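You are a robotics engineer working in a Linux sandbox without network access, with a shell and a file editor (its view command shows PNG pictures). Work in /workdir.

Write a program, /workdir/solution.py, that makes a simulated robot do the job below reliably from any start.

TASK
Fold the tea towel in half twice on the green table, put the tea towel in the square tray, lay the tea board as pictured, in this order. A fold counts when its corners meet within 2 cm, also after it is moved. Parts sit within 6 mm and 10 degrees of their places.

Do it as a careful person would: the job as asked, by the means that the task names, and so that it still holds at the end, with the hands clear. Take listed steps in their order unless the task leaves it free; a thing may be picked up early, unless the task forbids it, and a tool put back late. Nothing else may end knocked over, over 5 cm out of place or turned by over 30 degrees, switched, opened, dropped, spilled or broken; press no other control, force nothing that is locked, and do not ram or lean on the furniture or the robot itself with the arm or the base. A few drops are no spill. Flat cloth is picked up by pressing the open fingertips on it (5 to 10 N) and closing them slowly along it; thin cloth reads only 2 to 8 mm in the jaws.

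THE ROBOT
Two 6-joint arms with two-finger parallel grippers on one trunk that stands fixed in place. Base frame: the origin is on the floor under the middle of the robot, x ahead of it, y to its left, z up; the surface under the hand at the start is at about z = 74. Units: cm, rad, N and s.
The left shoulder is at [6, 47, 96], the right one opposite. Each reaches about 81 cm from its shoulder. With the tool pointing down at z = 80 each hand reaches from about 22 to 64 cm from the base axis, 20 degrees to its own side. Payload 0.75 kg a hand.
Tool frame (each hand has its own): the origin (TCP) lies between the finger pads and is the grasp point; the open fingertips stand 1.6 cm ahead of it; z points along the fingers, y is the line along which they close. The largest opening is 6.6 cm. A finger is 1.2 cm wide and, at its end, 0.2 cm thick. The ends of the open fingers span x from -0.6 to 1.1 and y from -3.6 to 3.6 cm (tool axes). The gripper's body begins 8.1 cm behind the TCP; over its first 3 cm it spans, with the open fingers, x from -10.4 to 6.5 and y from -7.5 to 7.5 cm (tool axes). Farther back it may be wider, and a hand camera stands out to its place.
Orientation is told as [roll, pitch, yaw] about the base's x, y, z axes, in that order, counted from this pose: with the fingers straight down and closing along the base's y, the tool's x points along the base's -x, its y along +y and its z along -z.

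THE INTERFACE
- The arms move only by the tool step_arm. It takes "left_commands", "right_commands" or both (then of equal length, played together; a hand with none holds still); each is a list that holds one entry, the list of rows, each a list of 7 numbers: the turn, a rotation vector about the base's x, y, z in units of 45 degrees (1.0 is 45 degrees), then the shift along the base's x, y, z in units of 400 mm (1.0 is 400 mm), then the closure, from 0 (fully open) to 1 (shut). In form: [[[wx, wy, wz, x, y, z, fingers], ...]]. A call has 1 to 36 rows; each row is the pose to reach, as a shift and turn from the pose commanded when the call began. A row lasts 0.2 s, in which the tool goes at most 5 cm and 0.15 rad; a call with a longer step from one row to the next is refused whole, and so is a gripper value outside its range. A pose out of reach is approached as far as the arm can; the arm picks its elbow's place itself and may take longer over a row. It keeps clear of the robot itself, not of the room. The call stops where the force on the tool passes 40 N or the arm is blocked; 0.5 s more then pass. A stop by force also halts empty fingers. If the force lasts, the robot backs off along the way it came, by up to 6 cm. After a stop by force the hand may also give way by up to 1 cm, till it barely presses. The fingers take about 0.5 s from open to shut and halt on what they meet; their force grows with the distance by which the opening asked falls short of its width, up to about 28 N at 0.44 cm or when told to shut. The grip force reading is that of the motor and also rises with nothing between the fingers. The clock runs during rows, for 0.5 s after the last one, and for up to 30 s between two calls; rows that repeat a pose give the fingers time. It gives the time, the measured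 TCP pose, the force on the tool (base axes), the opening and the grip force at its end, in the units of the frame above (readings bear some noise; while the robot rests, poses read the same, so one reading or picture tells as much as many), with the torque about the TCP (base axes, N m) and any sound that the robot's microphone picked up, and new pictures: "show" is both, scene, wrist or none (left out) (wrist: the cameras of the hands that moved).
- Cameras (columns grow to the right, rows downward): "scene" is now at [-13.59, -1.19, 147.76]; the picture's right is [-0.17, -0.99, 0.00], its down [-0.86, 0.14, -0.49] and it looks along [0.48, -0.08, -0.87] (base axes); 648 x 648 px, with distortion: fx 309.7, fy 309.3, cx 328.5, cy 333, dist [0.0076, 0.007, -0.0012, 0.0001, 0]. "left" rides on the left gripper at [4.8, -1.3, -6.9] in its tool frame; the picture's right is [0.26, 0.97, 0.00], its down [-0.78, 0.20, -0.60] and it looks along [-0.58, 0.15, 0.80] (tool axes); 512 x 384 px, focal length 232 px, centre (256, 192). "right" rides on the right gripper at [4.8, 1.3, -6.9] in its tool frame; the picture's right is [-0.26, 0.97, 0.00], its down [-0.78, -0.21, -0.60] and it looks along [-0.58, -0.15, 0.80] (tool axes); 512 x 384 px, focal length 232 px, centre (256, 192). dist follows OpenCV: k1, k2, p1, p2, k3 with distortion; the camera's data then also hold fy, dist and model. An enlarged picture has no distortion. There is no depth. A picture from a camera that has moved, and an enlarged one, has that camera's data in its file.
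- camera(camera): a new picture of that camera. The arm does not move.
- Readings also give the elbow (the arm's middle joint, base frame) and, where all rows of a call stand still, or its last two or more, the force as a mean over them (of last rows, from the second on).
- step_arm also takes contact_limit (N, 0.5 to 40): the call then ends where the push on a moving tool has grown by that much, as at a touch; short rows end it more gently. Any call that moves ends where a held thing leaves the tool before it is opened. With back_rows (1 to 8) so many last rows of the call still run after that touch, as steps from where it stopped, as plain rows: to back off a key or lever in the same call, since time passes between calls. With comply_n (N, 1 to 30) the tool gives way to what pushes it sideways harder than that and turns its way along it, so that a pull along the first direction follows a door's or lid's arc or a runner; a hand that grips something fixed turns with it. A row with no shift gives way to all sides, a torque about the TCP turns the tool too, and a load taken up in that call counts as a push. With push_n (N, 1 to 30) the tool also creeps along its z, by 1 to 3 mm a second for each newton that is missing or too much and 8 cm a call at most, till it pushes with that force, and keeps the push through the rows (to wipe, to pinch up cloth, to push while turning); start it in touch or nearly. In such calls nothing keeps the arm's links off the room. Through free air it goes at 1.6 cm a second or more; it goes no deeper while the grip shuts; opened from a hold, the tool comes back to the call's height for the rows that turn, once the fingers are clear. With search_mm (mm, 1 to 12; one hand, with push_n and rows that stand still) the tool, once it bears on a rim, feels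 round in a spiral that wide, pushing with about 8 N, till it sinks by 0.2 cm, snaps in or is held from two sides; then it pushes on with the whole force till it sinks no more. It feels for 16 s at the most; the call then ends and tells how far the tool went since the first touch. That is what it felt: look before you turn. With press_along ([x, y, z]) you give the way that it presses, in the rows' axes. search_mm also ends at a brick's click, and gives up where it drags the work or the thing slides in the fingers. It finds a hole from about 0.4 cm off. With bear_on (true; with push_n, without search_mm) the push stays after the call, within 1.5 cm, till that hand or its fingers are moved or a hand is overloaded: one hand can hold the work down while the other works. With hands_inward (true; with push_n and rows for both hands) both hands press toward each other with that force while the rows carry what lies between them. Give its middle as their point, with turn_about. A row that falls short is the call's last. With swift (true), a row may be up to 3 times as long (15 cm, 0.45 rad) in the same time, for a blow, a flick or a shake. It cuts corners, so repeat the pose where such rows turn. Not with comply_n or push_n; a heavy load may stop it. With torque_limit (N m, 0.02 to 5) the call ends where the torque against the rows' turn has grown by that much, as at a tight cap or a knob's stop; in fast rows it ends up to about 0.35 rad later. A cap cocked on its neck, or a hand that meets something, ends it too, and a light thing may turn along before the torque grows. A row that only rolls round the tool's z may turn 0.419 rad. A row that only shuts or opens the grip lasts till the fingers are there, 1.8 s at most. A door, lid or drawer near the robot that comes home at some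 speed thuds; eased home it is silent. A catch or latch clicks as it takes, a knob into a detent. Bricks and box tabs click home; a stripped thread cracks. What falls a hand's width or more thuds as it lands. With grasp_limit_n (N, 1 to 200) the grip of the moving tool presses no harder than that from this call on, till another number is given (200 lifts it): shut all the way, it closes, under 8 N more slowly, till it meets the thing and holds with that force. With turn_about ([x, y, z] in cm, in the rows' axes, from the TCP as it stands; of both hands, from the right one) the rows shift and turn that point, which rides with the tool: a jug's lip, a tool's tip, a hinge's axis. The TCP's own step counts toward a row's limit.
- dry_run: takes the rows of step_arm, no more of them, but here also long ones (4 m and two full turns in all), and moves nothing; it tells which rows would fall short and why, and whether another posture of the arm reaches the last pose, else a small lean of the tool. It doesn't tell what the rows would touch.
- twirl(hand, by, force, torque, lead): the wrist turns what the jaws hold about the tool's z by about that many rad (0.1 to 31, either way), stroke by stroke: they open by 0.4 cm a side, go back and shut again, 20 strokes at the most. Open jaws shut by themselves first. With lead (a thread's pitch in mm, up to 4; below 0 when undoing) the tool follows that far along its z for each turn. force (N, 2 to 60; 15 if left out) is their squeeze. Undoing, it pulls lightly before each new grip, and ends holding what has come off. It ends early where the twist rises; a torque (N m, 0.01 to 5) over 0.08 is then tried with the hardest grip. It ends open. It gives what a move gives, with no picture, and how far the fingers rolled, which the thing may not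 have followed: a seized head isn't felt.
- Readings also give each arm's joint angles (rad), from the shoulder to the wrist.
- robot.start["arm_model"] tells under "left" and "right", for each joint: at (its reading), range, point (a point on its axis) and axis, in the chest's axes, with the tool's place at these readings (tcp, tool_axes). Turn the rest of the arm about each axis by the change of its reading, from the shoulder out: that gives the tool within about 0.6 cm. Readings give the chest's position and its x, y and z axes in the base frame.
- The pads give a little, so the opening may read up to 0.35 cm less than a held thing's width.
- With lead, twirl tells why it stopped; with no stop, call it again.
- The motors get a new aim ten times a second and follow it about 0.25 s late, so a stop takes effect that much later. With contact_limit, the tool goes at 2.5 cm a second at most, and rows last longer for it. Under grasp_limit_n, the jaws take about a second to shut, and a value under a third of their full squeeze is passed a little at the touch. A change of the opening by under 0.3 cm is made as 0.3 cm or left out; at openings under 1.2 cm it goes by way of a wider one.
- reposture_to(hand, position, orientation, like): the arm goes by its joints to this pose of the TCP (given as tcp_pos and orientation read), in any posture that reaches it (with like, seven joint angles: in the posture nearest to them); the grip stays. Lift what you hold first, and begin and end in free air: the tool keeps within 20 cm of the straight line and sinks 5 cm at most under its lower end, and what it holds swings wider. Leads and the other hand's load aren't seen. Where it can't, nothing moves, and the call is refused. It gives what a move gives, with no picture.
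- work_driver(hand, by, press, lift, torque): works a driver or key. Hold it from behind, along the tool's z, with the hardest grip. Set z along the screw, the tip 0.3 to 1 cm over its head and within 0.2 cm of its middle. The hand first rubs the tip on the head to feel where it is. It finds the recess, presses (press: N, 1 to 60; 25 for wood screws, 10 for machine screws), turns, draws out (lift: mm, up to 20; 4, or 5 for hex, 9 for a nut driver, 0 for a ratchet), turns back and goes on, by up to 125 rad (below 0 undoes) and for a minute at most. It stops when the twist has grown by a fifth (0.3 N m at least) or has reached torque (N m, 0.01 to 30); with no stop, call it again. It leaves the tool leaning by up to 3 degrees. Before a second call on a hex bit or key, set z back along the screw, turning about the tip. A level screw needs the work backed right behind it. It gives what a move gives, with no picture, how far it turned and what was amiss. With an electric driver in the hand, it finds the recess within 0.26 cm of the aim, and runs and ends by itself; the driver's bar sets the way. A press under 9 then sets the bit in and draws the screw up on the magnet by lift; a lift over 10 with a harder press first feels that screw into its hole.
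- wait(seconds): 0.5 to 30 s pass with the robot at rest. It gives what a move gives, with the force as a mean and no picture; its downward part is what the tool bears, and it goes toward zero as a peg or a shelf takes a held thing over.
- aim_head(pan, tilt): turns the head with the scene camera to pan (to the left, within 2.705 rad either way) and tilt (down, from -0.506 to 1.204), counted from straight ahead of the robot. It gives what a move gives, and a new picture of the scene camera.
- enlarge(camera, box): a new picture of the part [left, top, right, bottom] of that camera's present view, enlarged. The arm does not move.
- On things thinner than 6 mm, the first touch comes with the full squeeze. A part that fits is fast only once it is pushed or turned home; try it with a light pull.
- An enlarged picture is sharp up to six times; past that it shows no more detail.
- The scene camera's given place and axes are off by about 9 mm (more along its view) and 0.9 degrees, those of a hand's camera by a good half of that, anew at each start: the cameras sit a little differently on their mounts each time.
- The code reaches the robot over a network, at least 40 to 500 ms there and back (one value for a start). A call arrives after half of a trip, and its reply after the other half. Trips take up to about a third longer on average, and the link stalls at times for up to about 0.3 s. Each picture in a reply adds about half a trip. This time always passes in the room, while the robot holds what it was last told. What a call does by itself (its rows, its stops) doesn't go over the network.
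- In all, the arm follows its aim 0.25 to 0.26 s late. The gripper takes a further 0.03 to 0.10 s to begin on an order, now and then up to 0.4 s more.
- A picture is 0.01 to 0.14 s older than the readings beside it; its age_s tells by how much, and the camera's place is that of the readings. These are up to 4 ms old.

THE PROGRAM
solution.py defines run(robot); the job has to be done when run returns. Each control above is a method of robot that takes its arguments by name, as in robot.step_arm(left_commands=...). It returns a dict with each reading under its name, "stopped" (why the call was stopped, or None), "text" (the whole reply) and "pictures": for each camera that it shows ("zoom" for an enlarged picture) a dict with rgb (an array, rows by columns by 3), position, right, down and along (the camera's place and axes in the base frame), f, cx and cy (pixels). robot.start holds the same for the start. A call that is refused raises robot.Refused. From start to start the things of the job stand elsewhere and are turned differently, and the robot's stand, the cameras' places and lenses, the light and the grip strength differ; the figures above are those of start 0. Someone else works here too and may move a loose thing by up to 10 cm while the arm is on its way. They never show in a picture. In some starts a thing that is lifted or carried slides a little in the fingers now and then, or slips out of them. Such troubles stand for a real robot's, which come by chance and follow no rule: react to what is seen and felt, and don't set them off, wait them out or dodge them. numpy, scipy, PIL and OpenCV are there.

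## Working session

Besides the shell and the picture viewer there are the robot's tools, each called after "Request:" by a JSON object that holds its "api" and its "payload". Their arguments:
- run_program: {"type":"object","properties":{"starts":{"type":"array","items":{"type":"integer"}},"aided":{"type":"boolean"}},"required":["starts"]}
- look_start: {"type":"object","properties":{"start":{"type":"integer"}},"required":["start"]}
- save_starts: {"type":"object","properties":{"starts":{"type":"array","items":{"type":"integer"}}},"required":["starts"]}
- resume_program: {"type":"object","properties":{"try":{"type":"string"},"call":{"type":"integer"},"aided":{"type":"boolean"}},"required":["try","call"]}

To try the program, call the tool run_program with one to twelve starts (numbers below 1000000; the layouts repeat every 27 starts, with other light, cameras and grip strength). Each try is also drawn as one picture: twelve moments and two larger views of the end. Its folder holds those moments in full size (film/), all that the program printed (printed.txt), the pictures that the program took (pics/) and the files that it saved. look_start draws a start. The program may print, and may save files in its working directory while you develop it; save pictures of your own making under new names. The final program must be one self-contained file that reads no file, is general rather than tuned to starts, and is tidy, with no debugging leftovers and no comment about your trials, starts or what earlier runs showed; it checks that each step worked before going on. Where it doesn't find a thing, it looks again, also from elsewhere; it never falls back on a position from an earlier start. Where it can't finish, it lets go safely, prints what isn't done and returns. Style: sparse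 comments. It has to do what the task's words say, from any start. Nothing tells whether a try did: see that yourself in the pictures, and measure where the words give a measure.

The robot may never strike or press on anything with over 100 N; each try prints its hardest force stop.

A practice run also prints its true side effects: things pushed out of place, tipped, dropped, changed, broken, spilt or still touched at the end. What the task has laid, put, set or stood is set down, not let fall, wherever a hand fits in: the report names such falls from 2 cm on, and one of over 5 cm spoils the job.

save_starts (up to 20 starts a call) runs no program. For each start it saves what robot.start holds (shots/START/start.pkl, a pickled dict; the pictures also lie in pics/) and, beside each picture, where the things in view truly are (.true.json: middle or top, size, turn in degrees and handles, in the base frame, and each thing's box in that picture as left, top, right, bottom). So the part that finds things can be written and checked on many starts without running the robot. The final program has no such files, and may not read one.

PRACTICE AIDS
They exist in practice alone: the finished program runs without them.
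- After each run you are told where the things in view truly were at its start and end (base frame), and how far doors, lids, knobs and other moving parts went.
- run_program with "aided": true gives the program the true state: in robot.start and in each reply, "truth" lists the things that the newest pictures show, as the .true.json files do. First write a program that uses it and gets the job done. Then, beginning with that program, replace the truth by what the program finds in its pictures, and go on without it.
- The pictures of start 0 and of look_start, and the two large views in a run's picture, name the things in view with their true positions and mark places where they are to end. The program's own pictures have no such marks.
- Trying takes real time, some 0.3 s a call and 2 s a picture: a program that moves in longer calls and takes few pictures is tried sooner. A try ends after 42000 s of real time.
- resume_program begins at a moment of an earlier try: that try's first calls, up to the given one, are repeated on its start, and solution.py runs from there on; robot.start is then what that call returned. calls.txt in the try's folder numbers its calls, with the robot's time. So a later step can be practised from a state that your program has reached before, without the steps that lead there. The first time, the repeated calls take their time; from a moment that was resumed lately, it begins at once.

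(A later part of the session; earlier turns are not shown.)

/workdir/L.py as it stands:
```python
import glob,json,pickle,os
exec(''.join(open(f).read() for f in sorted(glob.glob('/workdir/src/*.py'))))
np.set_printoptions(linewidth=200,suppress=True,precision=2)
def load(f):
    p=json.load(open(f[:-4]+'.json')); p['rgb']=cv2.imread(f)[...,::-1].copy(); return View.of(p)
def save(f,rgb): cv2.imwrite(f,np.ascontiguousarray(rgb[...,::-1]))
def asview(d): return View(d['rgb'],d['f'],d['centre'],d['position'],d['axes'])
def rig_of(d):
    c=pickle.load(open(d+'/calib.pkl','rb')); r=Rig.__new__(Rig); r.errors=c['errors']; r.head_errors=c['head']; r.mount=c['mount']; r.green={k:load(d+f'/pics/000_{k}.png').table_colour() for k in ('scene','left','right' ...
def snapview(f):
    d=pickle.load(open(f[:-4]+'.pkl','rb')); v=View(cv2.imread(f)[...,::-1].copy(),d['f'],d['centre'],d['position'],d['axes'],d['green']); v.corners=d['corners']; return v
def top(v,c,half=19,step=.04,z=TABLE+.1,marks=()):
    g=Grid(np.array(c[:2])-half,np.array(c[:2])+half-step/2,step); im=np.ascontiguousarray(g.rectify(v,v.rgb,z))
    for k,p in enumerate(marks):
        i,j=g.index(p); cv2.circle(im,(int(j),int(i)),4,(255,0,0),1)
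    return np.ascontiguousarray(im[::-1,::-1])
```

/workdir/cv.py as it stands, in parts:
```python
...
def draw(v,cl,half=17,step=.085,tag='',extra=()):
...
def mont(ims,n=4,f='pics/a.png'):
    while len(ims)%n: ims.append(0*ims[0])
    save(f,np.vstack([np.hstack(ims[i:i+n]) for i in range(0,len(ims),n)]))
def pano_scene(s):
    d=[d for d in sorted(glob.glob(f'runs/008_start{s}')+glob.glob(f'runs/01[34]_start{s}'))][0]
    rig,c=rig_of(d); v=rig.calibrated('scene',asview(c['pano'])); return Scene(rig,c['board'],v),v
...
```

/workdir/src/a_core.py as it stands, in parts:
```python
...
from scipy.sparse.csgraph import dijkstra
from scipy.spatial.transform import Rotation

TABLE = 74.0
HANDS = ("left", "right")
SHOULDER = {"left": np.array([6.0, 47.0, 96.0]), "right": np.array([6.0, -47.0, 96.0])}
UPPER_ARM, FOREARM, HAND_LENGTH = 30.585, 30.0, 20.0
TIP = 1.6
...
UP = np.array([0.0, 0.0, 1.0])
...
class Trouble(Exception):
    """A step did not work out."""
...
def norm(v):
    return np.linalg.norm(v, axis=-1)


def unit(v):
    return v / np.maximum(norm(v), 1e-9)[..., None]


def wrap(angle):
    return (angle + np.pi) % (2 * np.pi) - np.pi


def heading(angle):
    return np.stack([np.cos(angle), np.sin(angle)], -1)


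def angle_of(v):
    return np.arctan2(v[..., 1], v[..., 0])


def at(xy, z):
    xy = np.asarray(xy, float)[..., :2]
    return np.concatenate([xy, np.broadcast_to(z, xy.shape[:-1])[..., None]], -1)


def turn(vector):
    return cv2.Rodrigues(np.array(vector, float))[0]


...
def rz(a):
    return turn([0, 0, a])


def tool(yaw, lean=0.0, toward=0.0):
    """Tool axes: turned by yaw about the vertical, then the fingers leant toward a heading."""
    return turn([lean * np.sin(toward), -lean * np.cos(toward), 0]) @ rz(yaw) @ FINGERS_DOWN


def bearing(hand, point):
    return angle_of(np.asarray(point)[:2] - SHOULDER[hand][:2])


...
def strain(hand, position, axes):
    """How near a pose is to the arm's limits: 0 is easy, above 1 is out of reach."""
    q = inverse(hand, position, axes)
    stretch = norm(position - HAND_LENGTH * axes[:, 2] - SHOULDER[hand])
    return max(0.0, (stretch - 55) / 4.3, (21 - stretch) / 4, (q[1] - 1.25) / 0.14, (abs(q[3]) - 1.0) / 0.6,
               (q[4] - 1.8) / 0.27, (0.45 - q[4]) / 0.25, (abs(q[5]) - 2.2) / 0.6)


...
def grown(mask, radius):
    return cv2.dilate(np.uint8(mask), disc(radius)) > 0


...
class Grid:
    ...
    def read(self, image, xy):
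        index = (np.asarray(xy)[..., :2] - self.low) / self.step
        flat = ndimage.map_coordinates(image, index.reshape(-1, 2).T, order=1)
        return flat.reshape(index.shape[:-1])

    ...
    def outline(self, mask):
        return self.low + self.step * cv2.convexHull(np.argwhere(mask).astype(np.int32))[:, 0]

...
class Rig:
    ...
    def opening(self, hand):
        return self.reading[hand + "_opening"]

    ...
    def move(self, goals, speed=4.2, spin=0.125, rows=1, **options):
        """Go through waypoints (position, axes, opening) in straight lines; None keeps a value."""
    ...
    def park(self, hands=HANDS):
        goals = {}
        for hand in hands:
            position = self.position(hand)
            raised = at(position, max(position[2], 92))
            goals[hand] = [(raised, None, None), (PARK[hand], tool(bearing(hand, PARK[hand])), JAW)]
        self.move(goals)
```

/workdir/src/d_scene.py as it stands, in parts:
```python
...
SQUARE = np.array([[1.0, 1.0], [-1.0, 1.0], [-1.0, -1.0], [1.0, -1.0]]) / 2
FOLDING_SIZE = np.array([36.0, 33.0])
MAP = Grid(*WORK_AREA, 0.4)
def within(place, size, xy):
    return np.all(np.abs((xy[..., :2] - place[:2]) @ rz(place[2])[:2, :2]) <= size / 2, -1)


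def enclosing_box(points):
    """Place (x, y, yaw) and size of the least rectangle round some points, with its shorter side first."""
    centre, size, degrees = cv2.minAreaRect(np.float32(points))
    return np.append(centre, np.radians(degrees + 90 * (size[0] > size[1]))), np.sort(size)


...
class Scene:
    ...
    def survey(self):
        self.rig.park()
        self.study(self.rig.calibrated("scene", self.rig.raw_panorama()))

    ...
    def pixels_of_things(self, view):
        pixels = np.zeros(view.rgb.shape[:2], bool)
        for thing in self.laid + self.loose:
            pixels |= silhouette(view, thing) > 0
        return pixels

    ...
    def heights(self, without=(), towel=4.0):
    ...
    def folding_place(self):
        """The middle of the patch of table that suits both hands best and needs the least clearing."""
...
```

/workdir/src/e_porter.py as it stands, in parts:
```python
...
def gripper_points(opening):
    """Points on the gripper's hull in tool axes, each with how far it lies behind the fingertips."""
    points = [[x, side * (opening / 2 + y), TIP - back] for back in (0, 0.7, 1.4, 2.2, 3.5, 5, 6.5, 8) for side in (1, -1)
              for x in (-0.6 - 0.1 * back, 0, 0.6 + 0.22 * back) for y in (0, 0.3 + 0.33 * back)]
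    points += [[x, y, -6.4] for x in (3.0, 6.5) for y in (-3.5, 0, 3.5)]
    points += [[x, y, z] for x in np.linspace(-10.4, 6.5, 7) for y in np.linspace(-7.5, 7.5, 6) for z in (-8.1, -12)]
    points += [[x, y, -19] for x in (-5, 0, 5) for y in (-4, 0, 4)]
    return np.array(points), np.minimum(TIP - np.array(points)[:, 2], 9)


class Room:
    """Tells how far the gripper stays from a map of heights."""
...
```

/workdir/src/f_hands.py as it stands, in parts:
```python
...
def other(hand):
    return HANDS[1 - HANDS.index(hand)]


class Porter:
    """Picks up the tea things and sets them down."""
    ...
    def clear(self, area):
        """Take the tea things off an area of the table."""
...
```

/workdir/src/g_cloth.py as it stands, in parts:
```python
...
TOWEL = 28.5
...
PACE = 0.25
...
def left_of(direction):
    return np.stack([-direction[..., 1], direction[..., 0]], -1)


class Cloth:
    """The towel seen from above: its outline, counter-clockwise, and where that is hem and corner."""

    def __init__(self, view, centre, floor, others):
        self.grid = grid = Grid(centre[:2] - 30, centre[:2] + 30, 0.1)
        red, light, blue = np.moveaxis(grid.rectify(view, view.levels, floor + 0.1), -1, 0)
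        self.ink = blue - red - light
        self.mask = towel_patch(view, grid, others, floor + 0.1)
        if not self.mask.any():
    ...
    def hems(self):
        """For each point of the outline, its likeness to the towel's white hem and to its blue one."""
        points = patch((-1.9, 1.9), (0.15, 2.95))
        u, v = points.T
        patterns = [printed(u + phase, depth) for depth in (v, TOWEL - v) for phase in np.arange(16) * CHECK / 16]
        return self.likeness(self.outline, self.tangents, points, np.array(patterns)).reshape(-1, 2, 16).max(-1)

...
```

View /workdir/pics/a.png

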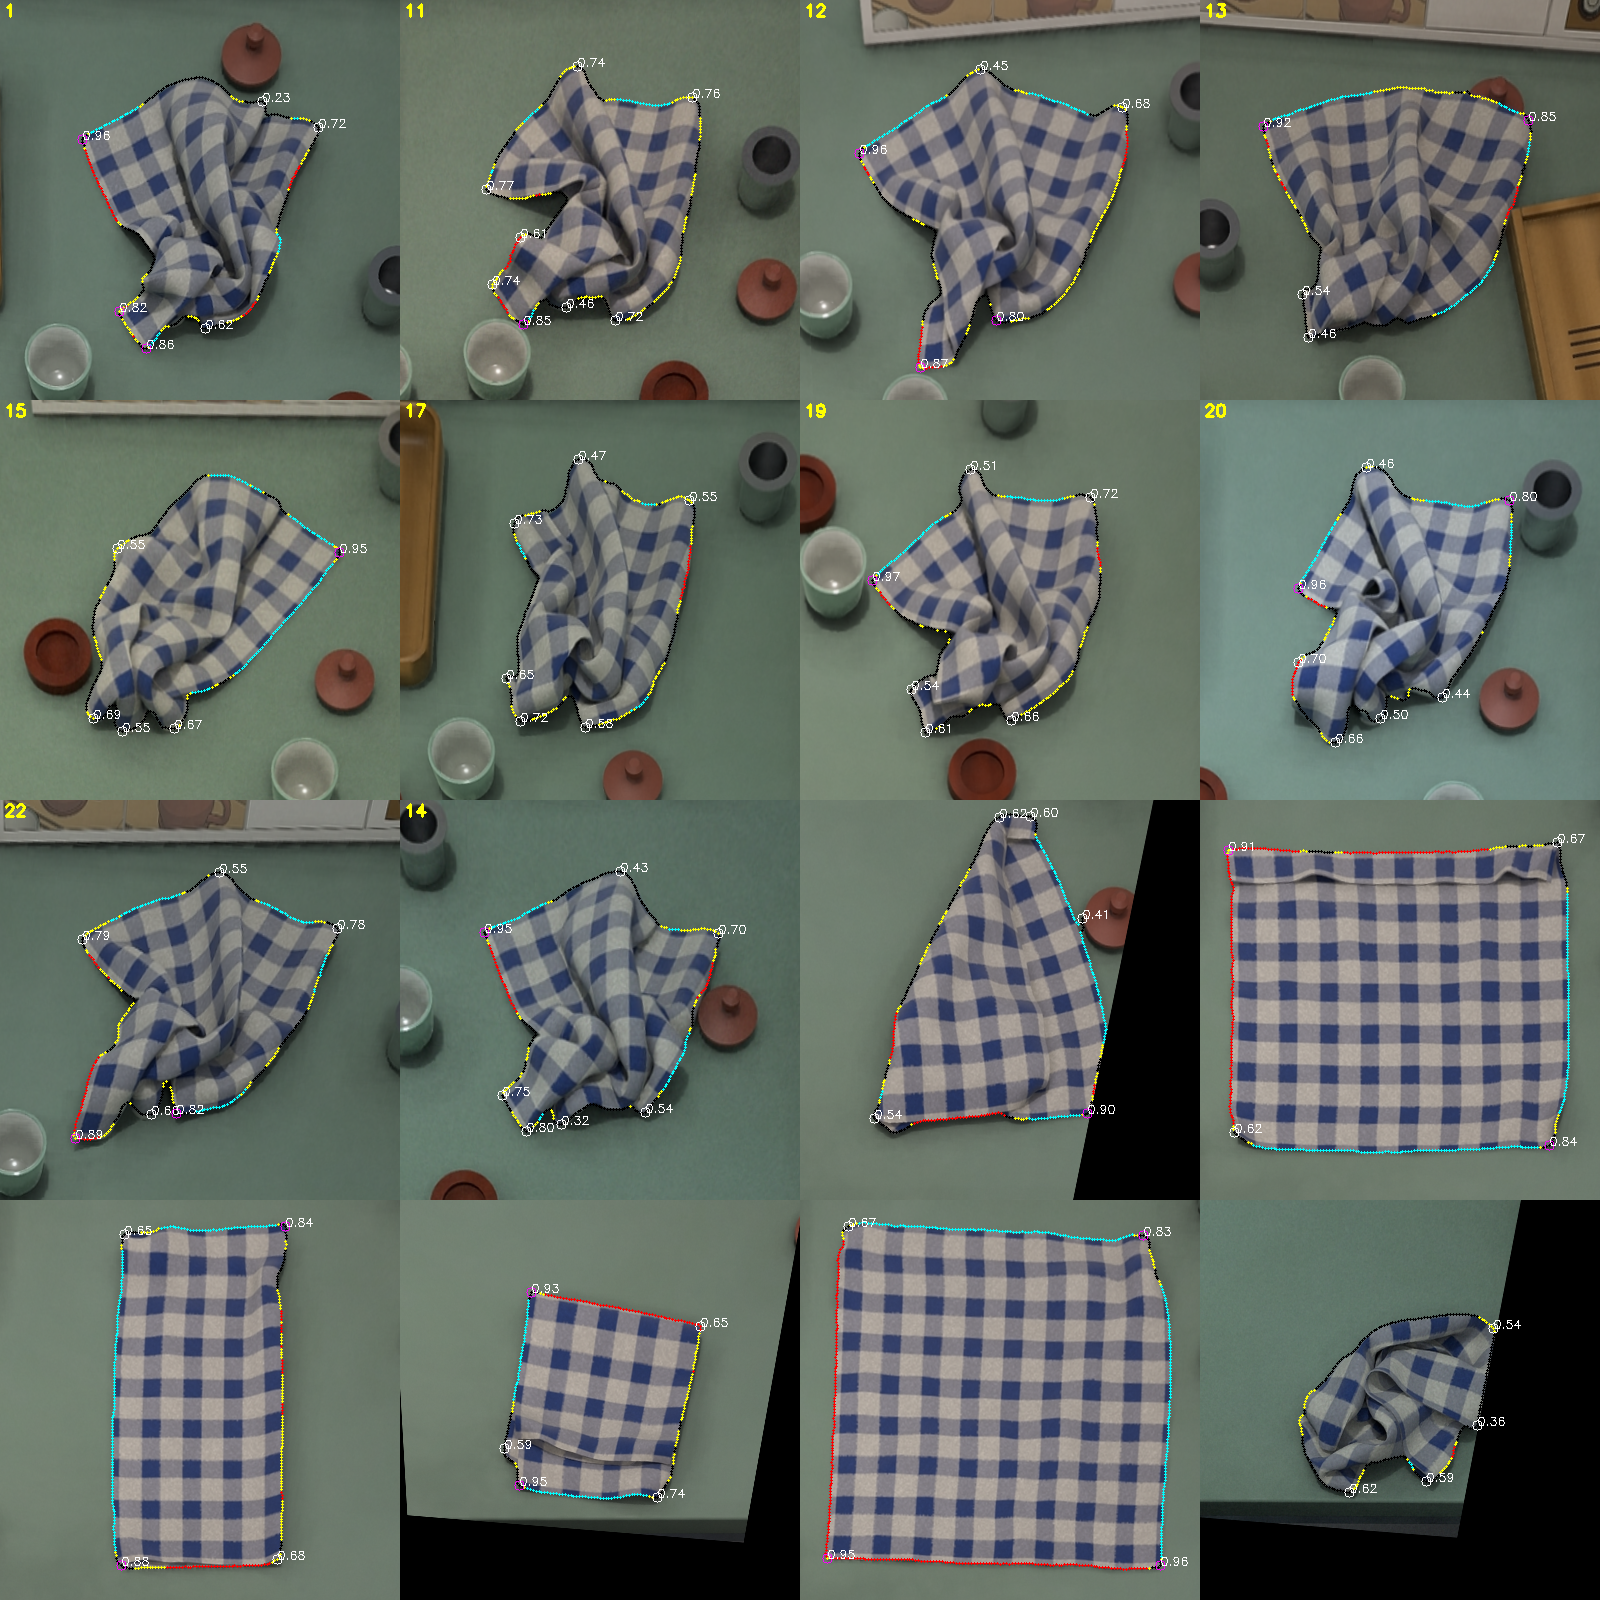

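```bash
cd /workdir; grep -h hover runs/02[234]*/log.txt | cut -c1-70 | head -20; python3 - <<'E'
s=open('src/e_porter.py').read()
old=s[s.index("    points += [[x, y, -6.4]"):s.index("    return np.array(points), np.minimum")]
new='''    points += [[x, y, -6.4] for x in (3.0, 6.5) for y in (-3.5, 0, 3.5)]
    points += [[x, y, z] for x in (-3.5, 0, 3.5) for y in (-7.5, -5.2, 5.2, 7.5) for z in (-8.1, -12)]
    points += [[x, y, z] for z, back in ((-8.1, -10.4), (-10.7, -10.4), (-13.3, -12.3), (-16, -12.3))
               for x in np.linspace(back, 6.5, 8) for y in (-3.3, 0, 3.3)]
    points += [[x, y, z] for x in (-5, 0, 5) for y in (-4, 0, 4) for z in (-19, -22.5)]
'''
s=s.replace(old,new); open('src/e_porter.py','w').write(s)
s=open('src/g_cloth.py').read()
s+='''
    def hem_pairs(self):
        """Pairs of outline points that seem to lie on one hem, clear of its corners: (worth, first, second, way)."""
        count, likeness, kind = len(self.outline), self.hems.max(1), self.hems.argmax(1)
        corners = np.array([index for index, _, match in self.tips if match > 0.9], int)
        good = [k for k in range(0, count, 2) if likeness[k] > 0.8
                and np.all(norm(self.outline[corners] - self.outline[k]) > 3.9)]
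        pairs = []
        for first in good:
            for second in good:
                steps = (second - first) % count
                chord = self.outline[second] - self.outline[first]
                if (9 < norm(chord) and steps * PACE < 27 and kind[first] == kind[second]
                        and np.all(self.tangents[[first, second]] @ unit(chord) > 0.4)
                        and np.all((corners - first) % count > steps)):
                    between = np.roll(self.hems[:, kind[first]], -first)[:steps]
                    worth = min(norm(chord), 20.5) + 0.3 * min(PACE * np.sum(between > 0.85), 20)
                    worth += 30 * np.minimum(likeness[[first, second]] - 0.9, 0).sum() - 0.2 * max(norm(chord) - 20.5, 0)
                    pairs.append((worth, first, second, steps * PACE))
        best = []
        for pair in sorted(pairs, reverse=True):
            if all(abs(pair[1] - kept[1]) + abs(pair[2] - kept[2]) > 2 / PACE for kept in best):
                best.append(pair)
        return best[:12]

    def side(self, outward, low=-0.35, high=0.35):
        """A line along part of the side that faces a direction, as a point and its outward normal."""
        ahead, aside = self.outline @ outward, self.outline @ left_of(outward)
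        share = (aside - aside.min()) / np.ptp(aside) - 0.5
        facing = (share > low) & (share < high) & (self.tangents @ left_of(outward) > 0.7)
        points = self.outline[facing & (ahead > np.max(ahead[facing], initial=-np.inf) - 3)]
        if len(points) < 6:
            raise Trouble("the towel has no straight side")
        dx, dy, x, y = cv2.fitLine(np.float32(points), cv2.DIST_L1, 0, 0.01, 0.01)[:, 0].astype(float)
        normal = np.array([dy, -dx])
        return np.array([x, y]), normal * np.sign(normal @ outward)

    @cached_property
    def corners(self):
        """Where the four sides meet: near left, near right, far right, far left."""
        yaw = wrap(4 * enclosing_box(self.outline)[0][2]) / 4
        sides = [self.side(heading(yaw + quarter * np.pi / 2)) for quarter in (1, 2, 3, 0)]
        return np.array([crossing(sides[k], sides[(k + 1) % 4]) for k in range(4)])

    def flaws(self, width, length):
        """How far the sides differ from a rectangle's, how far the outline strays, and the worst lack at a corner."""
        corners = self.corners
        sides = np.roll(corners, -1, 0) - corners
        inside = np.min([(self.outline - corner) @ left_of(unit(side)) for corner, side in zip(corners, sides)], 0)
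        lack = [norm(self.outline - corner).min() for corner in corners]
        return norm(sides) - [width, length, width, length], np.abs(inside).max(), max(lack)

    def stripe_edge(self, point, along, inward):
        """The border between two stripes nearest to a point of the hem."""
        shifts = np.arange(-0.7, 0.71, 0.05)
        xy = point + shifts[:, None, None] * along + np.arange(0.6, 4, 0.1)[:, None] * inward
        ahead, behind = (self.grid.read(self.ink, xy + way * along).mean(1) for way in (0.15, -0.15))
        return point + shifts[np.argmax(np.abs(ahead - behind))] * along
'''
s=s.replace('''class Cloth:''','''def crossing(first, second):
    """Where two lines meet, each given as a point and a normal."""
    return np.linalg.solve([first[1], second[1]], [first[0] @ first[1], second[0] @ second[1]])


class Cloth:''')
open('src/g_cloth.py','w').write(s)
s=open('src/a_core.py').read()
s=s.replace("from scipy.spatial.transform","from scipy.spatial.distance import cdist\nfrom scipy.spatial.transform"); open('src/a_core.py','w').write(s)
E
cat > src/h_folder.py <<'E'


# ---------------------------------------------------------------- handling the towel

PAD = np.array([0.5, 0.0, TIP])
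SIDE = {"left": 1, "right": -1}
AHEAD = np.array([1.0, 0.0])
PRESSING = {"press_along": [0, 0, -1]}
PITCHES = np.radians([0, 12, 22, 30, 36, 42, 48, 54, -12, -22, -30])


def touching(point, axes):
    return point - axes @ PAD, axes


def holding(hand, xy, height, yaw, lean=np.zeros(2)):
    """The pose with the fingertips at a point, leant along a vector and as much farther out as the reach needs."""
    point = at(xy, TABLE + height)
    leans = lean + np.arange(0, 1.3, 0.01)[:, None] * heading(bearing(hand, point))
    fingers = at(unit(leans) * np.sin(norm(leans))[:, None], -np.cos(norm(leans)))
    stretch = norm(point - (HAND_LENGTH + TIP) * fingers - SHOULDER[hand])
    lean = leans[np.argmin(np.maximum(stretch, 57.0))]
    return touching(point, tool(yaw, norm(lean), angle_of(lean)))


def hand_gap(step):
    left, right = (position + gripper_points(4.0)[0] @ axes.T for position, axes in step.values())
    return cdist(left, right).min()


def raised(step, height):
    return {hand: (position + height * UP, axes) for hand, (position, axes) in step.items()}


def blend(first, last, part):
    return first + part * (last - first)


@dataclass
class Grip:
    """A place to pinch the cloth. The fingers close across the yaw and lean along it."""
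    xy: np.ndarray
    yaw: float
    pitch: float = 0.0
    tilt: float = 0.0

    def pose(self, height=0.0):
        axes = turn(self.tilt * at(heading(self.yaw), 0.0)) @ tool(self.yaw, self.pitch, self.yaw)
        return touching(at(self.xy, TABLE + height + 0.6 * abs(np.sin(self.pitch))), axes)

    @property
    def lean(self):
        return self.pitch * heading(self.yaw)


def poses(grips, height=0.0):
    return {hand: grip.pose(height) for hand, grip in grips.items()}


class Folder:
    """Spreads the towel, folds it twice and lays it in the tray."""

    def __init__(self, rig, scene, porter):
        self.rig, self.scene, self.porter = rig, scene, porter
        self.place = scene.folding_place()
        self.home = self.place - 2.3 * AHEAD
        self.room = None

    def prepare(self):
        """Look over the table, clear the folding place and see how the towel lies."""
        self.scene.survey()
        self.porter.clear(within(at(self.place, 0.0), FOLDING_SIZE, MAP.xy))
        self.room = Room(self.scene.heights(towel=0))
        if not self.scene.towel.any():
            raise Trouble("the towel is not in sight")
        return self.look(MAP.outline(self.scene.towel))

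    def look(self, points, margin=3.0, floor=TABLE):
        view = self.rig.look("scene", at(points, floor), margin)
        middle = (np.min(points, 0) + np.max(points, 0)) / 2
        return Cloth(view, middle, floor, grown(self.scene.pixels_of_things(view), 3))

    def effort(self, steps, opening=4.0):
        """What a series of poses of one or both hands costs; infinite if one is blocked or out of reach."""
        worst = max(strain(hand, *pose) for step in steps for hand, pose in step.items())
        if worst > 1:
            return np.inf
        spare = min(self.room.spare(*pose, opening) for step in steps for pose in step.values())
        gap = min(hand_gap(step) for step in steps) if len(steps[0]) == 2 else np.inf
        if spare < 0.1 or gap < 2.4:
            return np.inf
        return 1.5 * worst ** 2 + 3 * max(0, 1 - spare) + 0.5 * max(0, 4 - gap)

    def grips_at(self, hand, xy, yaw, turns=(0.0,)):
        """The ways to pinch at a point with their costs, the best first."""
        grips = [(Grip(xy, yaw + turned, pitch), 1.5 * abs(turned) + abs(pitch)) for turned in turns for pitch in PITCHES]
        ways = [(cost + self.effort([{hand: grip.pose()}]), grip) for grip, cost in grips]
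        return sorted((way for way in ways if way[0] < np.inf), key=lambda way: way[0])

    def follow(self, steps, **options):
        """Go through poses; tells whether that went undisturbed."""
        return not self.rig.move({hand: [(*step[hand], None) for step in steps] for hand in steps[0]}, **options)

    def tips(self, hand):
        position, axes = self.rig.pose(hand)
        return position + axes @ PAD

    def holds(self, hand):
        return self.rig.closure[hand] == 1 and 0.08 < self.rig.opening(hand) < 2.0

    def pinch(self, grips, width, push=6.0, sweep=np.zeros(2)):
        """Press the open fingertips on the cloth and close them, moving by sweep meanwhile."""
        rig = self.rig
        rig.move({hand: [(*grip.pose(15), width), (*grip.pose(4), None)] for hand, grip in grips.items()})
        empty = grips
        for attempt in range(3):
            if not all(self.follow([poses(empty, height)], rows=2) for height in (2, 0.7)):
                return False
            rig.move({hand: [(None, None, None)] for hand in empty}, rows=5, push_n=push + attempt, **PRESSING)
            rig.move({hand: [(rig.position(hand) + at(sweep, 0.0), None, 0.0)] for hand in empty},
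                     rows=6, push_n=push + attempt, grasp_limit_n=200, **PRESSING)
            empty = {hand: grip for hand, grip in empty.items() if not self.holds(hand)}
            if not empty or sweep.any():
                break
            rig.move({hand: [(rig.position(hand) + 3 * UP, None, None), (None, None, width + 0.4 * (attempt + 1))]
                      for hand in empty}, rows=2)
        return not empty

    def release(self, hands, width=3.0, sweep=np.zeros(2)):
        """Open the fingers, moving by sweep meanwhile, and take the hands away."""
        rig = self.rig
        dips = {hand: width / 2 * abs(rig.axes(hand)[2, 1]) for hand in hands}
        rig.move({hand: [(rig.position(hand) + at(sweep, dips[hand]), None, width)] for hand in hands}, rows=4)
        rig.move({hand: [(rig.position(hand) + 3 * UP - 3 * rig.axes(hand)[:, 2], None, None)] for hand in hands}, rows=2)
        rig.park()

    def put_down(self):
        """Lay down whatever the hands still hold, on the folding place."""
        rig = self.rig
        hands = [hand for hand in HANDS if self.holds(hand)]
        if len(hands) == 1 and self.tips(hands[0])[2] > TABLE + 8:
            rig.park([other(hands[0])])
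            return self.trail(hands[0])
        if hands:
            rig.move({hand: [(rig.position(hand) - max(self.tips(hand)[2] - TABLE - 2, 0) * UP, None, None)]
                      for hand in hands}, speed=2.5)
        return self.release(HANDS)

    # ------------------------------------------------------------ spreading

    def trail(self, hand):
        """Let the towel hang from one hand and draw it out across the folding place."""
        tips = self.tips(hand)
        start, end = self.place + [-16, -5 * SIDE[hand]], self.place + [16, 8 * SIDE[hand]]
        yaw = bearing(hand, self.home)
        lift = [holding(hand, xy, height, yaw) for xy, height in ((blend(tips[:2], self.home, 0.7), 33), (start, 40), (start, 40))]
        lay = [holding(hand, blend(start, end, part), height, yaw)
               for part, height in ((0, 36), (0.15, 29), (0.4, 19), (0.7, 9), (0.95, 3), (1, 1.0))]
        if self.follow([{hand: pose} for pose in lift], speed=3):
            self.follow([{hand: pose} for pose in lay], speed=2.2)
        self.release([hand])

    def spread_by_one(self, cloth, attempt):
        """Draw the towel out by a corner, or by what looks most like one."""
        ways = []
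        for index, bend, match in cloth.tips:
            inward = left_of(cloth.tangents[index])
            xy = cloth.outline[index] + (4.5 if match > 0.9 else 2.5) * inward
            for hand in HANDS:
                for cost, grip in self.grips_at(hand, xy, bearing(hand, xy), (0.0, -0.6, 0.6))[:1]:
                    ways.append((0.1 * cost - match - 0.1 * bend - 0.3 * (match > 0.9), hand, grip))
        if not ways:
            raise Trouble("the towel is out of reach")
        _, hand, grip = sorted(ways, key=lambda way: way[0])[attempt % 3 % len(ways)]
        if self.pinch({hand: grip}, 3.6):
            self.follow([{hand: grip.pose(4)}, {hand: holding(hand, blend(grip.xy, cloth.middle, 0.6), 18, grip.yaw, grip.lean)}], speed=2.5)
        self.put_down()

    def hanging(self, along, height, span, sense):
        """Both hands holding a hem across the folding place, some way along the stroke."""
        centre = self.home + sense * along * AHEAD
        return {hand: holding(hand, centre + [0, side * span / 2], height, -side * np.pi / 2, [0, -side * 0.55])
                for hand, side in SIDE.items()}

    def lifting(self, grips, middle, sense):
        """From the pinches up to where the towel hangs free with its hem across."""
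        centre = (grips["left"].xy + grips["right"].xy) / 2
        chord = grips["left"].xy - grips["right"].xy
        span, spin = norm(chord) - 0.6, wrap(np.pi / 2 - angle_of(chord))
        steps = [poses(grips, 3)]
        for xy, height, part in ((blend(centre, middle, 0.3), 10, 0.05), (blend(centre, middle, 0.7), 18, 0.2),
                                 (blend(middle, self.home, 0.2), 24, 0.4), (blend(middle, self.home, 0.5), 28, 0.6),
                                 (blend(middle, self.home, 0.8), 30, 0.8), (self.home, 30, 1.0)):
            across = heading(angle_of(chord) + part * spin)
            steps.append({})
            for hand, side in SIDE.items():
                grip = grips[hand]
                yaw = grip.yaw + part * (spin + wrap(-side * np.pi / 2 - spin - grip.yaw))
                lean = blend(grip.lean, -side * 0.55 * across, min(1, 2 * part))
                steps[-1][hand] = holding(hand, xy + side * span / 2 * across, height, yaw, lean)
        return steps, span

    def laying(self, span, sense):
        stroke = ((-15, 30), (-15, 30), (-15, 27.5), (-11, 24.5), (-4, 19), (4, 12), (11, 6), (14.3, 3.5), (14.3, 0.9))
        return [self.hanging(along, height, span, sense) for along, height in stroke]

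    def plan_spreading(self, cloth):
        """The best way to take a hem with both hands: the grips, the sense of the stroke, the hem's length."""
        plans = []
        for worth, first, second, way in cloth.hem_pairs():
            if plans and max(plan[0] for plan in plans) > worth - 3:
                break
            for sense, hands in ((1, HANDS[::-1]), (-1, HANDS)):
                ways = {}
                for hand, index, toward in zip(hands, (first, second), (1, -1)):
                    tangent = cloth.tangents[index]
                    xy = cloth.outline[index] + 2.1 * left_of(tangent)
                    ways[hand] = self.grips_at(hand, xy, angle_of(toward * tangent), (0.0, -0.25, 0.25, -0.5, 0.5))[:14]
                both = [(a + b, {"left": left, "right": right}) for a, left in ways["left"] for b, right in ways["right"]]
                both = [(cost + self.effort([poses(grips)]), grips) for cost, grips in sorted(both, key=lambda way: way[0])
                        if hand_gap(poses(grips)) > 2.4]
                for cost, grips in sorted(both, key=lambda way: way[0])[:3]:
                    steps, span = self.lifting(grips, cloth.middle, sense)
                    cost += self.effort(steps + self.laying(max(span, 18), sense), 0.5)
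                    if cost < np.inf:
                        plans.append((worth - cost, grips, sense, way))
                        break
        return max(plans, key=lambda plan: plan[0])[1:] if plans else None

    def stretch(self, span, most, sense):
        """Move the hands apart till the hem between them is taut; gives their distance."""
        if most - span < 2.5:
            return span
        self.follow([self.hanging(0, 30, span + 1.5, sense)], speed=0.3)
        self.follow([self.hanging(0, 30, most, sense)], speed=0.25, contact_limit=5)
        return norm(self.tips("left") - self.tips("right")) - 0.5

    def spread_by_two(self, cloth, grips, sense, way):
        """Lift the towel by a hem and lay it down in one stroke that smooths it."""
        steps, span = self.lifting(grips, cloth.middle, sense)
        if self.pinch(grips, 3.4) and self.follow(steps, speed=2.5, spin=0.1):
            span = self.stretch(span, min(1.1 * way - 0.5, 25), sense)
            if all(map(self.holds, HANDS)) and self.follow(self.laying(span, sense), speed=2.2):
                return self.release(HANDS)
        return self.put_down()

    def lies_flat(self, cloth, leniency):
        if cloth.mask.sum() * cloth.grid.step ** 2 < 0.9 * TOWEL ** 2:
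            return False
        sides, stray, lack = cloth.flaws(TOWEL, TOWEL)
        return np.abs(sides).max() < 1.0 * leniency and stray < 0.8 * leniency and lack < 1.0 * leniency

    def spread(self):
        for attempt in range(12):
            cloth = self.prepare()
            if self.lies_flat(cloth, 1 + 0.15 * attempt):
                return cloth
            plan = self.plan_spreading(cloth) if attempt % 5 < 4 else None
            if plan is None:
                self.spread_by_one(cloth, attempt)
            else:
                self.spread_by_two(cloth, *plan)
        raise Trouble("the towel could not be spread")

    # ------------------------------------------------------------ folding

    def halving(self, grips, strip):
        """Lift the towel by its middle line, turn that to point ahead and lay both halves down to its left."""
        centre = (grips["left"].xy + grips["right"].xy) / 2
        chord = grips["right"].xy - grips["left"].xy

        def step(xy, height, part):
            yaw = blend(angle_of(chord), 0.0, part)
            return {hand: holding(hand, xy - side * (norm(chord) / 2 - 0.2) * heading(yaw), height, yaw,
                                  grips[hand].lean * (1 - part)) for hand, side in SIDE.items()}

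        start = strip + [0, 9.5]
        lift = [step(centre, height, 0) for height in (3, 10, 16)]
        lift += [step(blend(centre, start, part), 16, part) for part in (*np.linspace(0.1, 1, 10), 1, 1)]
        stroke = ((8, 13), (2, 8.5), (-3, 4), (-6.5, 1.5), (-6.6, 0.7))
        return lift, [step(strip + [0, y], height, 1) for y, height in stroke]

    def fold_once(self, cloth):
        near_left, near_right, far_right, far_left = cloth.corners
        across = unit(near_right + far_right - near_left - far_left)
        grips = {}
        for hand, near, far in (("left", near_left, far_left), ("right", near_right, far_right)):
            inward = SIDE[hand] * across
            middle = cloth.stripe_edge((near + far) / 2, unit(far - near), inward)
            ways = self.grips_at(hand, middle + 1.5 * inward, angle_of(across))
            if not ways:
                return False
            grips[hand] = ways[0][1]
        plans = []
        for shift in np.arange(-8, 8.1, 2):
            strip = self.home + [0, shift]
            lift, lay = self.halving(grips, strip)
            later = min(self.effort([poses(self.end_grips(strip + SQUARE[1:3] * [TOWEL, TOWEL / 2], pitch))])
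                        for pitch in END_PITCHES)
            plans.append((self.effort([poses(grips)] + lift + lay, 3.0) + min(later, 20) + 0.05 * abs(shift), lift, lay))
        cost, lift, lay = min(plans, key=lambda plan: plan[0])
        if cost < np.inf and self.pinch(grips, 3.0) and self.follow(lift, speed=2.5, spin=0.09) and self.follow(lay, speed=1.5):
            self.release(HANDS)
            return True
        self.put_down()
        return False

    def end_grips(self, ends, pitch):
        """Grips on the near end of the halved towel; the outer fingers come down on the table and sweep up both layers."""
        across = unit(ends[0] - ends[1])
        xy = {"left": ends[0] - 3.0 * across, "right": ends[1] + 1.4 * across}
        return {hand: Grip(xy[hand] - (HEM - 2) * left_of(across), angle_of(-side * across), pitch, -side * 0.035)
                for hand, side in SIDE.items()}

    def fold_again(self, cloth):
        """Lift the halved towel by its near end, lay its far half down toward the robot and the near half on that."""
        ends = cloth.corners[:2]
        across = unit(ends[0] - ends[1])
        ahead = -left_of(across)
        cost, pitch = min((self.effort([poses(self.end_grips(ends, pitch))]) + pitch, pitch) for pitch in END_PITCHES)
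        grips = self.end_grips(ends, pitch)
        if cost == np.inf or not self.pinch(grips, 4.0, 8.0, 2.0 * ahead):
            self.release(HANDS)
            return False
        offsets = {hand: (self.tips(hand)[:2] - ends.mean(0)) @ across for hand in HANDS}

        def steps(origin, across, stroke):
            return [{hand: holding(hand, origin - along * left_of(across) + offsets[hand] * across, height,
                                   angle_of(-side * across), -side * pitch * across) for hand, side in SIDE.items()}
                    for along, height in stroke]

        origin, square = self.home * AHEAD + [-TOWEL / 2, ends[:, 1].mean()], left_of(AHEAD)
        going = self.follow(steps(ends.mean(0), across, ((4, 4), (13, 20)))
                            + steps(origin, square, ((13, 29.5), (0, 29.5), (0, 29.5), (0, 29.5))), speed=2.5)
        going = going and self.follow(steps(origin, square, ((0, 27), (4, 24), (11, 19.5), (19, 12.5))), speed=2)
        origin = origin + 2 * AHEAD
        for stroke in (((14.5, 10.5), (10.5, 9), (7, 6.5), (5.5, 4.5)), ((HEM, 2.5), (HEM - 0.5, 1.2))):
            if going:
                origin, across = self.near_end(origin)
                going = self.follow(steps(origin, across, stroke), speed=1.3)
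        if not going:
            self.put_down()
            return False
        self.release(HANDS, 4.0, 2.0 * left_of(across))
        return True

    def near_end(self, expected):
        """The middle and direction of the towel's near end, while the hands hold the other end above it."""
        cloth = self.look(expected + np.array([[-3.0, -8.0], [14.0, 8.0]]))
        point, outward = cloth.side(-AHEAD, -0.3, 0.3)
        across = -left_of(outward)
        depth = (point - cloth.outline) @ outward
        aside = (cloth.outline[(depth > 1.0) & (depth < 3.5)] - point) @ across
        return point + (aside.min() + aside.max()) / 2 * across, across

    # ------------------------------------------------------------ into the tray

    def carrying(self, hand, grip, corner, ahead, yaw):
        """Lift the folded towel by its corners and trail it into the tray, where it is to lie at a yaw."""
        spin = wrap(yaw - angle_of(ahead))
        turned = rz(spin)[:2, :2]
        taken = grip.xy + 2.3 * ahead
        inward = corner + TOWEL / 4 * (ahead - left_of(ahead)) - taken
        end = self.scene.tray[:2] - turned @ inward
        diagonal = unit(inward)
        start = end + 14.5 * turned @ diagonal
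        lift = [holding(hand, taken + along * diagonal, height, grip.yaw, grip.lean) for along, height in ((1, 3.5), (5, 11), (6, 24))]
        lift += [holding(hand, blend(taken + 6 * diagonal, start, part), 24, grip.yaw + part * spin, grip.lean * (1 - part))
                 for part in (0.2, 0.4, 0.6, 0.8, 1, 1, 1)]
        lay = [holding(hand, end + along * turned @ diagonal, height, grip.yaw + spin)
               for along, height in ((14.5, 17), (12, 13.5), (7.5, 9), (3, 4.5), (0, 3), (0, 1.6))]
        return [{hand: pose} for pose in lift], [{hand: pose} for pose in lay], turned @ ahead

    def to_tray(self, cloth):
        ends = cloth.corners[:2]
        across = unit(ends[0] - ends[1])
        ahead = -left_of(across)
        xy = ends[0] - 3.2 * across + 1.2 * ahead
        plans = []
        for hand in HANDS:
            for facing in (-1, 1):
                for cost, grip in self.grips_at(hand, xy, angle_of(facing * across))[:1]:
                    grip.tilt = 0.05 * facing
                    for quarter in range(4):
                        lift, lay, lying = self.carrying(hand, grip, ends[0], ahead, self.scene.tray[2] + quarter * np.pi / 2)
                        leaning = 1 + lay[-1][hand][1][2, 2]
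                        plans.append((cost + self.effort(lift + lay, 1.0) + 5 * leaning, hand, grip, lift, lay, lying))
        cost, hand, grip, lift, lay, lying = min(plans, key=lambda plan: plan[0], default=(np.inf,) * 6)
        if cost == np.inf:
            raise Trouble("there is no way to the tray")
        if self.pinch({hand: grip}, 4.6, 8.0, 2.3 * ahead) and self.follow(lift, speed=2.5) and self.follow(lay, speed=1.5):
            self.release([hand], 3.6, -1.8 * lying)
            return True
        self.put_down()
        return False


HEM = 3.0
END_PITCHES = np.radians([32, 36, 40, 44])
E
cat > tp.py <<'E'
from cv import *
from fake import fake_scene
import sys
class FR: pass
ims=[]
for s in (1,11,12,13,15,17,19,20,22,14,4,7):
    S,v=pano_scene(s); P=Porter(None,S); S.survey=lambda:None
    cl=Cloth(v,MAP.xy[S.towel].mean(0),TABLE,grown(S.pixels_of_things(v),3))
    def carry(t,p,pl): t.foot=p.foot; return True
    P.carry=carry; F=Folder(None,S,P); P.clear(within(at(F.place,0.),FOLDING_SIZE,MAP.xy)); F.room=Room(S.heights(towel=0))
    t0=time.time(); pl=F.plan_spreading(cl); ex=[]
    if pl:
        g,sense,way=pl
        ex=[(q.xy-1.7*left_of(heading(q.yaw)),q.xy+1.7*left_of(heading(q.yaw)),(255,128,0) if h=='left' else (0,255,0)) for h,q in g.items()]
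    print(s,F.place,[round(p[0],1) for p in cl.hem_pairs()][:5],pl and ([(q.xy,round(np.degrees(q.yaw)),round(np.degrees(q.pitch))) for q in g.values()],sense,way),round(time.time()-t0,1))
    ims.append(draw(v,cl,tag=str(s),extra=ex))
mont(ims)
E
python3 tp.py
```

```text
   #79 hover left [-0.05 -0.04  0.66] tilt 0.2 [3.7, -0.8, 2.9] 2.99 t
   #79 hover right [0.08 0.24 0.86] tilt 0.3 [-6.1, -6.4, 2.9] 3.01 t 
   #96 hover left [0.06 0.01 0.74] tilt 1.9 [-4.2, 5.5, 6.1] 4.0 t 165
   #96 hover right [0.06 0.02 0.83] tilt -2.0 [-3.7, -5.1, 5.9] 4.0 t 
   #79 hover left [0.02 0.04 0.64] tilt -0.1 [-3.4, 6.4, 4.1] 2.93 t 1
   #79 hover right [0.08 0.04 0.82] tilt -0.1 [-1.1, -2.8, 3.7] 3.04 t
   #98 hover left [-0.28  0.32  2.34] tilt -0.3 [2.0, -2.7, 2.4] 2.92 
   #98 hover right [ 0.03 -0.04  1.04] tilt 0.1 [-1.3, 0.1, 2.1] 2.99 
   #112 hover left [-0.1  -0.05  1.04] tilt 2.2 [0.0, 1.9, 0.2] 3.38 t
   #112 hover right [0.62 0.03 2.53] tilt -4.1 [-0.2, -1.4, 1.4] 3.31 
   #135 hover left [-4.78  9.32  2.93] tilt 3.0 [2.7, -5.9, 2.0] 4.5 t
   #79 hover left [ 0.17 -0.09  0.72] tilt -0.0 [-4.5, 6.3, 3.4] 3.29 
   #79 hover right [ 0.08 -0.13  0.72] tilt -0.1 [-3.1, -4.5, 4.7] 2.6
   #98 hover left [ 0.11 -0.22  0.98] tilt 0.6 [-1.8, 1.9, 2.5] 3.02 t
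   #98 hover right [-0.04  0.05  0.59] tilt 0.0 [0.3, 1.5, 4.1] 3.02 t
   #111 hover left [ 0.12 -0.03  0.74] tilt 2.0 [2.1, -0.7, 2.6] 3.58 
   #111 hover right [-0.11 -0.12  0.76] tilt -2.4 [0.5, -3.3, 7.6] 3.2
   #134 hover left [-0.04 -0.03  0.81] tilt 2.9 [2.2, -3.0, 2.7] 4.77 
1 [ 44.  -12.4] [np.float64(10.2), np.float64(8.8), np.float64(4.8)] ([(array([45.01, -6.64]), -36, 48), (array([ 51.83, -16.42]), 173, 0)], -1, 16.5) 0.2
11 [44.  -7.2] [np.float64(10.9), np.float64(7.8), np.float64(6.9)] None 0.1
12 [44.  -0.4] [np.float64(18.2), np.float64(15.3), np.float64(15.3), np.float64(14.6), np.float64(12.4)] ([(array([59.37,  2.97]), -56, 42), (array([ 60.28, -10.82]), 46, 30)], 1, 18.0) 0.1
13 [44.  -1.6] [np.float64(15.2), np.float64(14.2), np.float64(14.0), np.float64(11.8), np.float64(10.8)] None 0.2
15 [44.  0.] [np.float64(13.1), np.float64(10.2), np.float64(9.3)] None 0.1
17 [43.2 -6. ] [] None 0.1
19 [44.  -7.2] [np.float64(14.3), np.float64(12.3), np.float64(12.1), np.float64(10.7)] None 0.2
20 [48.4 -7.6] [np.float64(14.0), np.float64(12.5), np.float64(11.8), np.float64(10.8)] None 0.1
22 [ 44.  -10.4] [np.float64(15.9), np.float64(14.5), np.float64(14.4), np.float64(14.3), np.float64(13.7)] None 0.3
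14 [43.2  0. ] [np.float64(11.6), np.float64(9.4), np.float64(8.2), np.float64(5.0)] None 0.3
4 [44.   7.6] [] None 0.1
7 [43.6  0. ] [np.float64(12.1), np.float64(11.0), np.float64(8.2)] ([(array([55.68, -0.97]), -61, 42), (array([ 55.36, -14.1 ]), 78, 30)], 1, 17.0) 0.2
```

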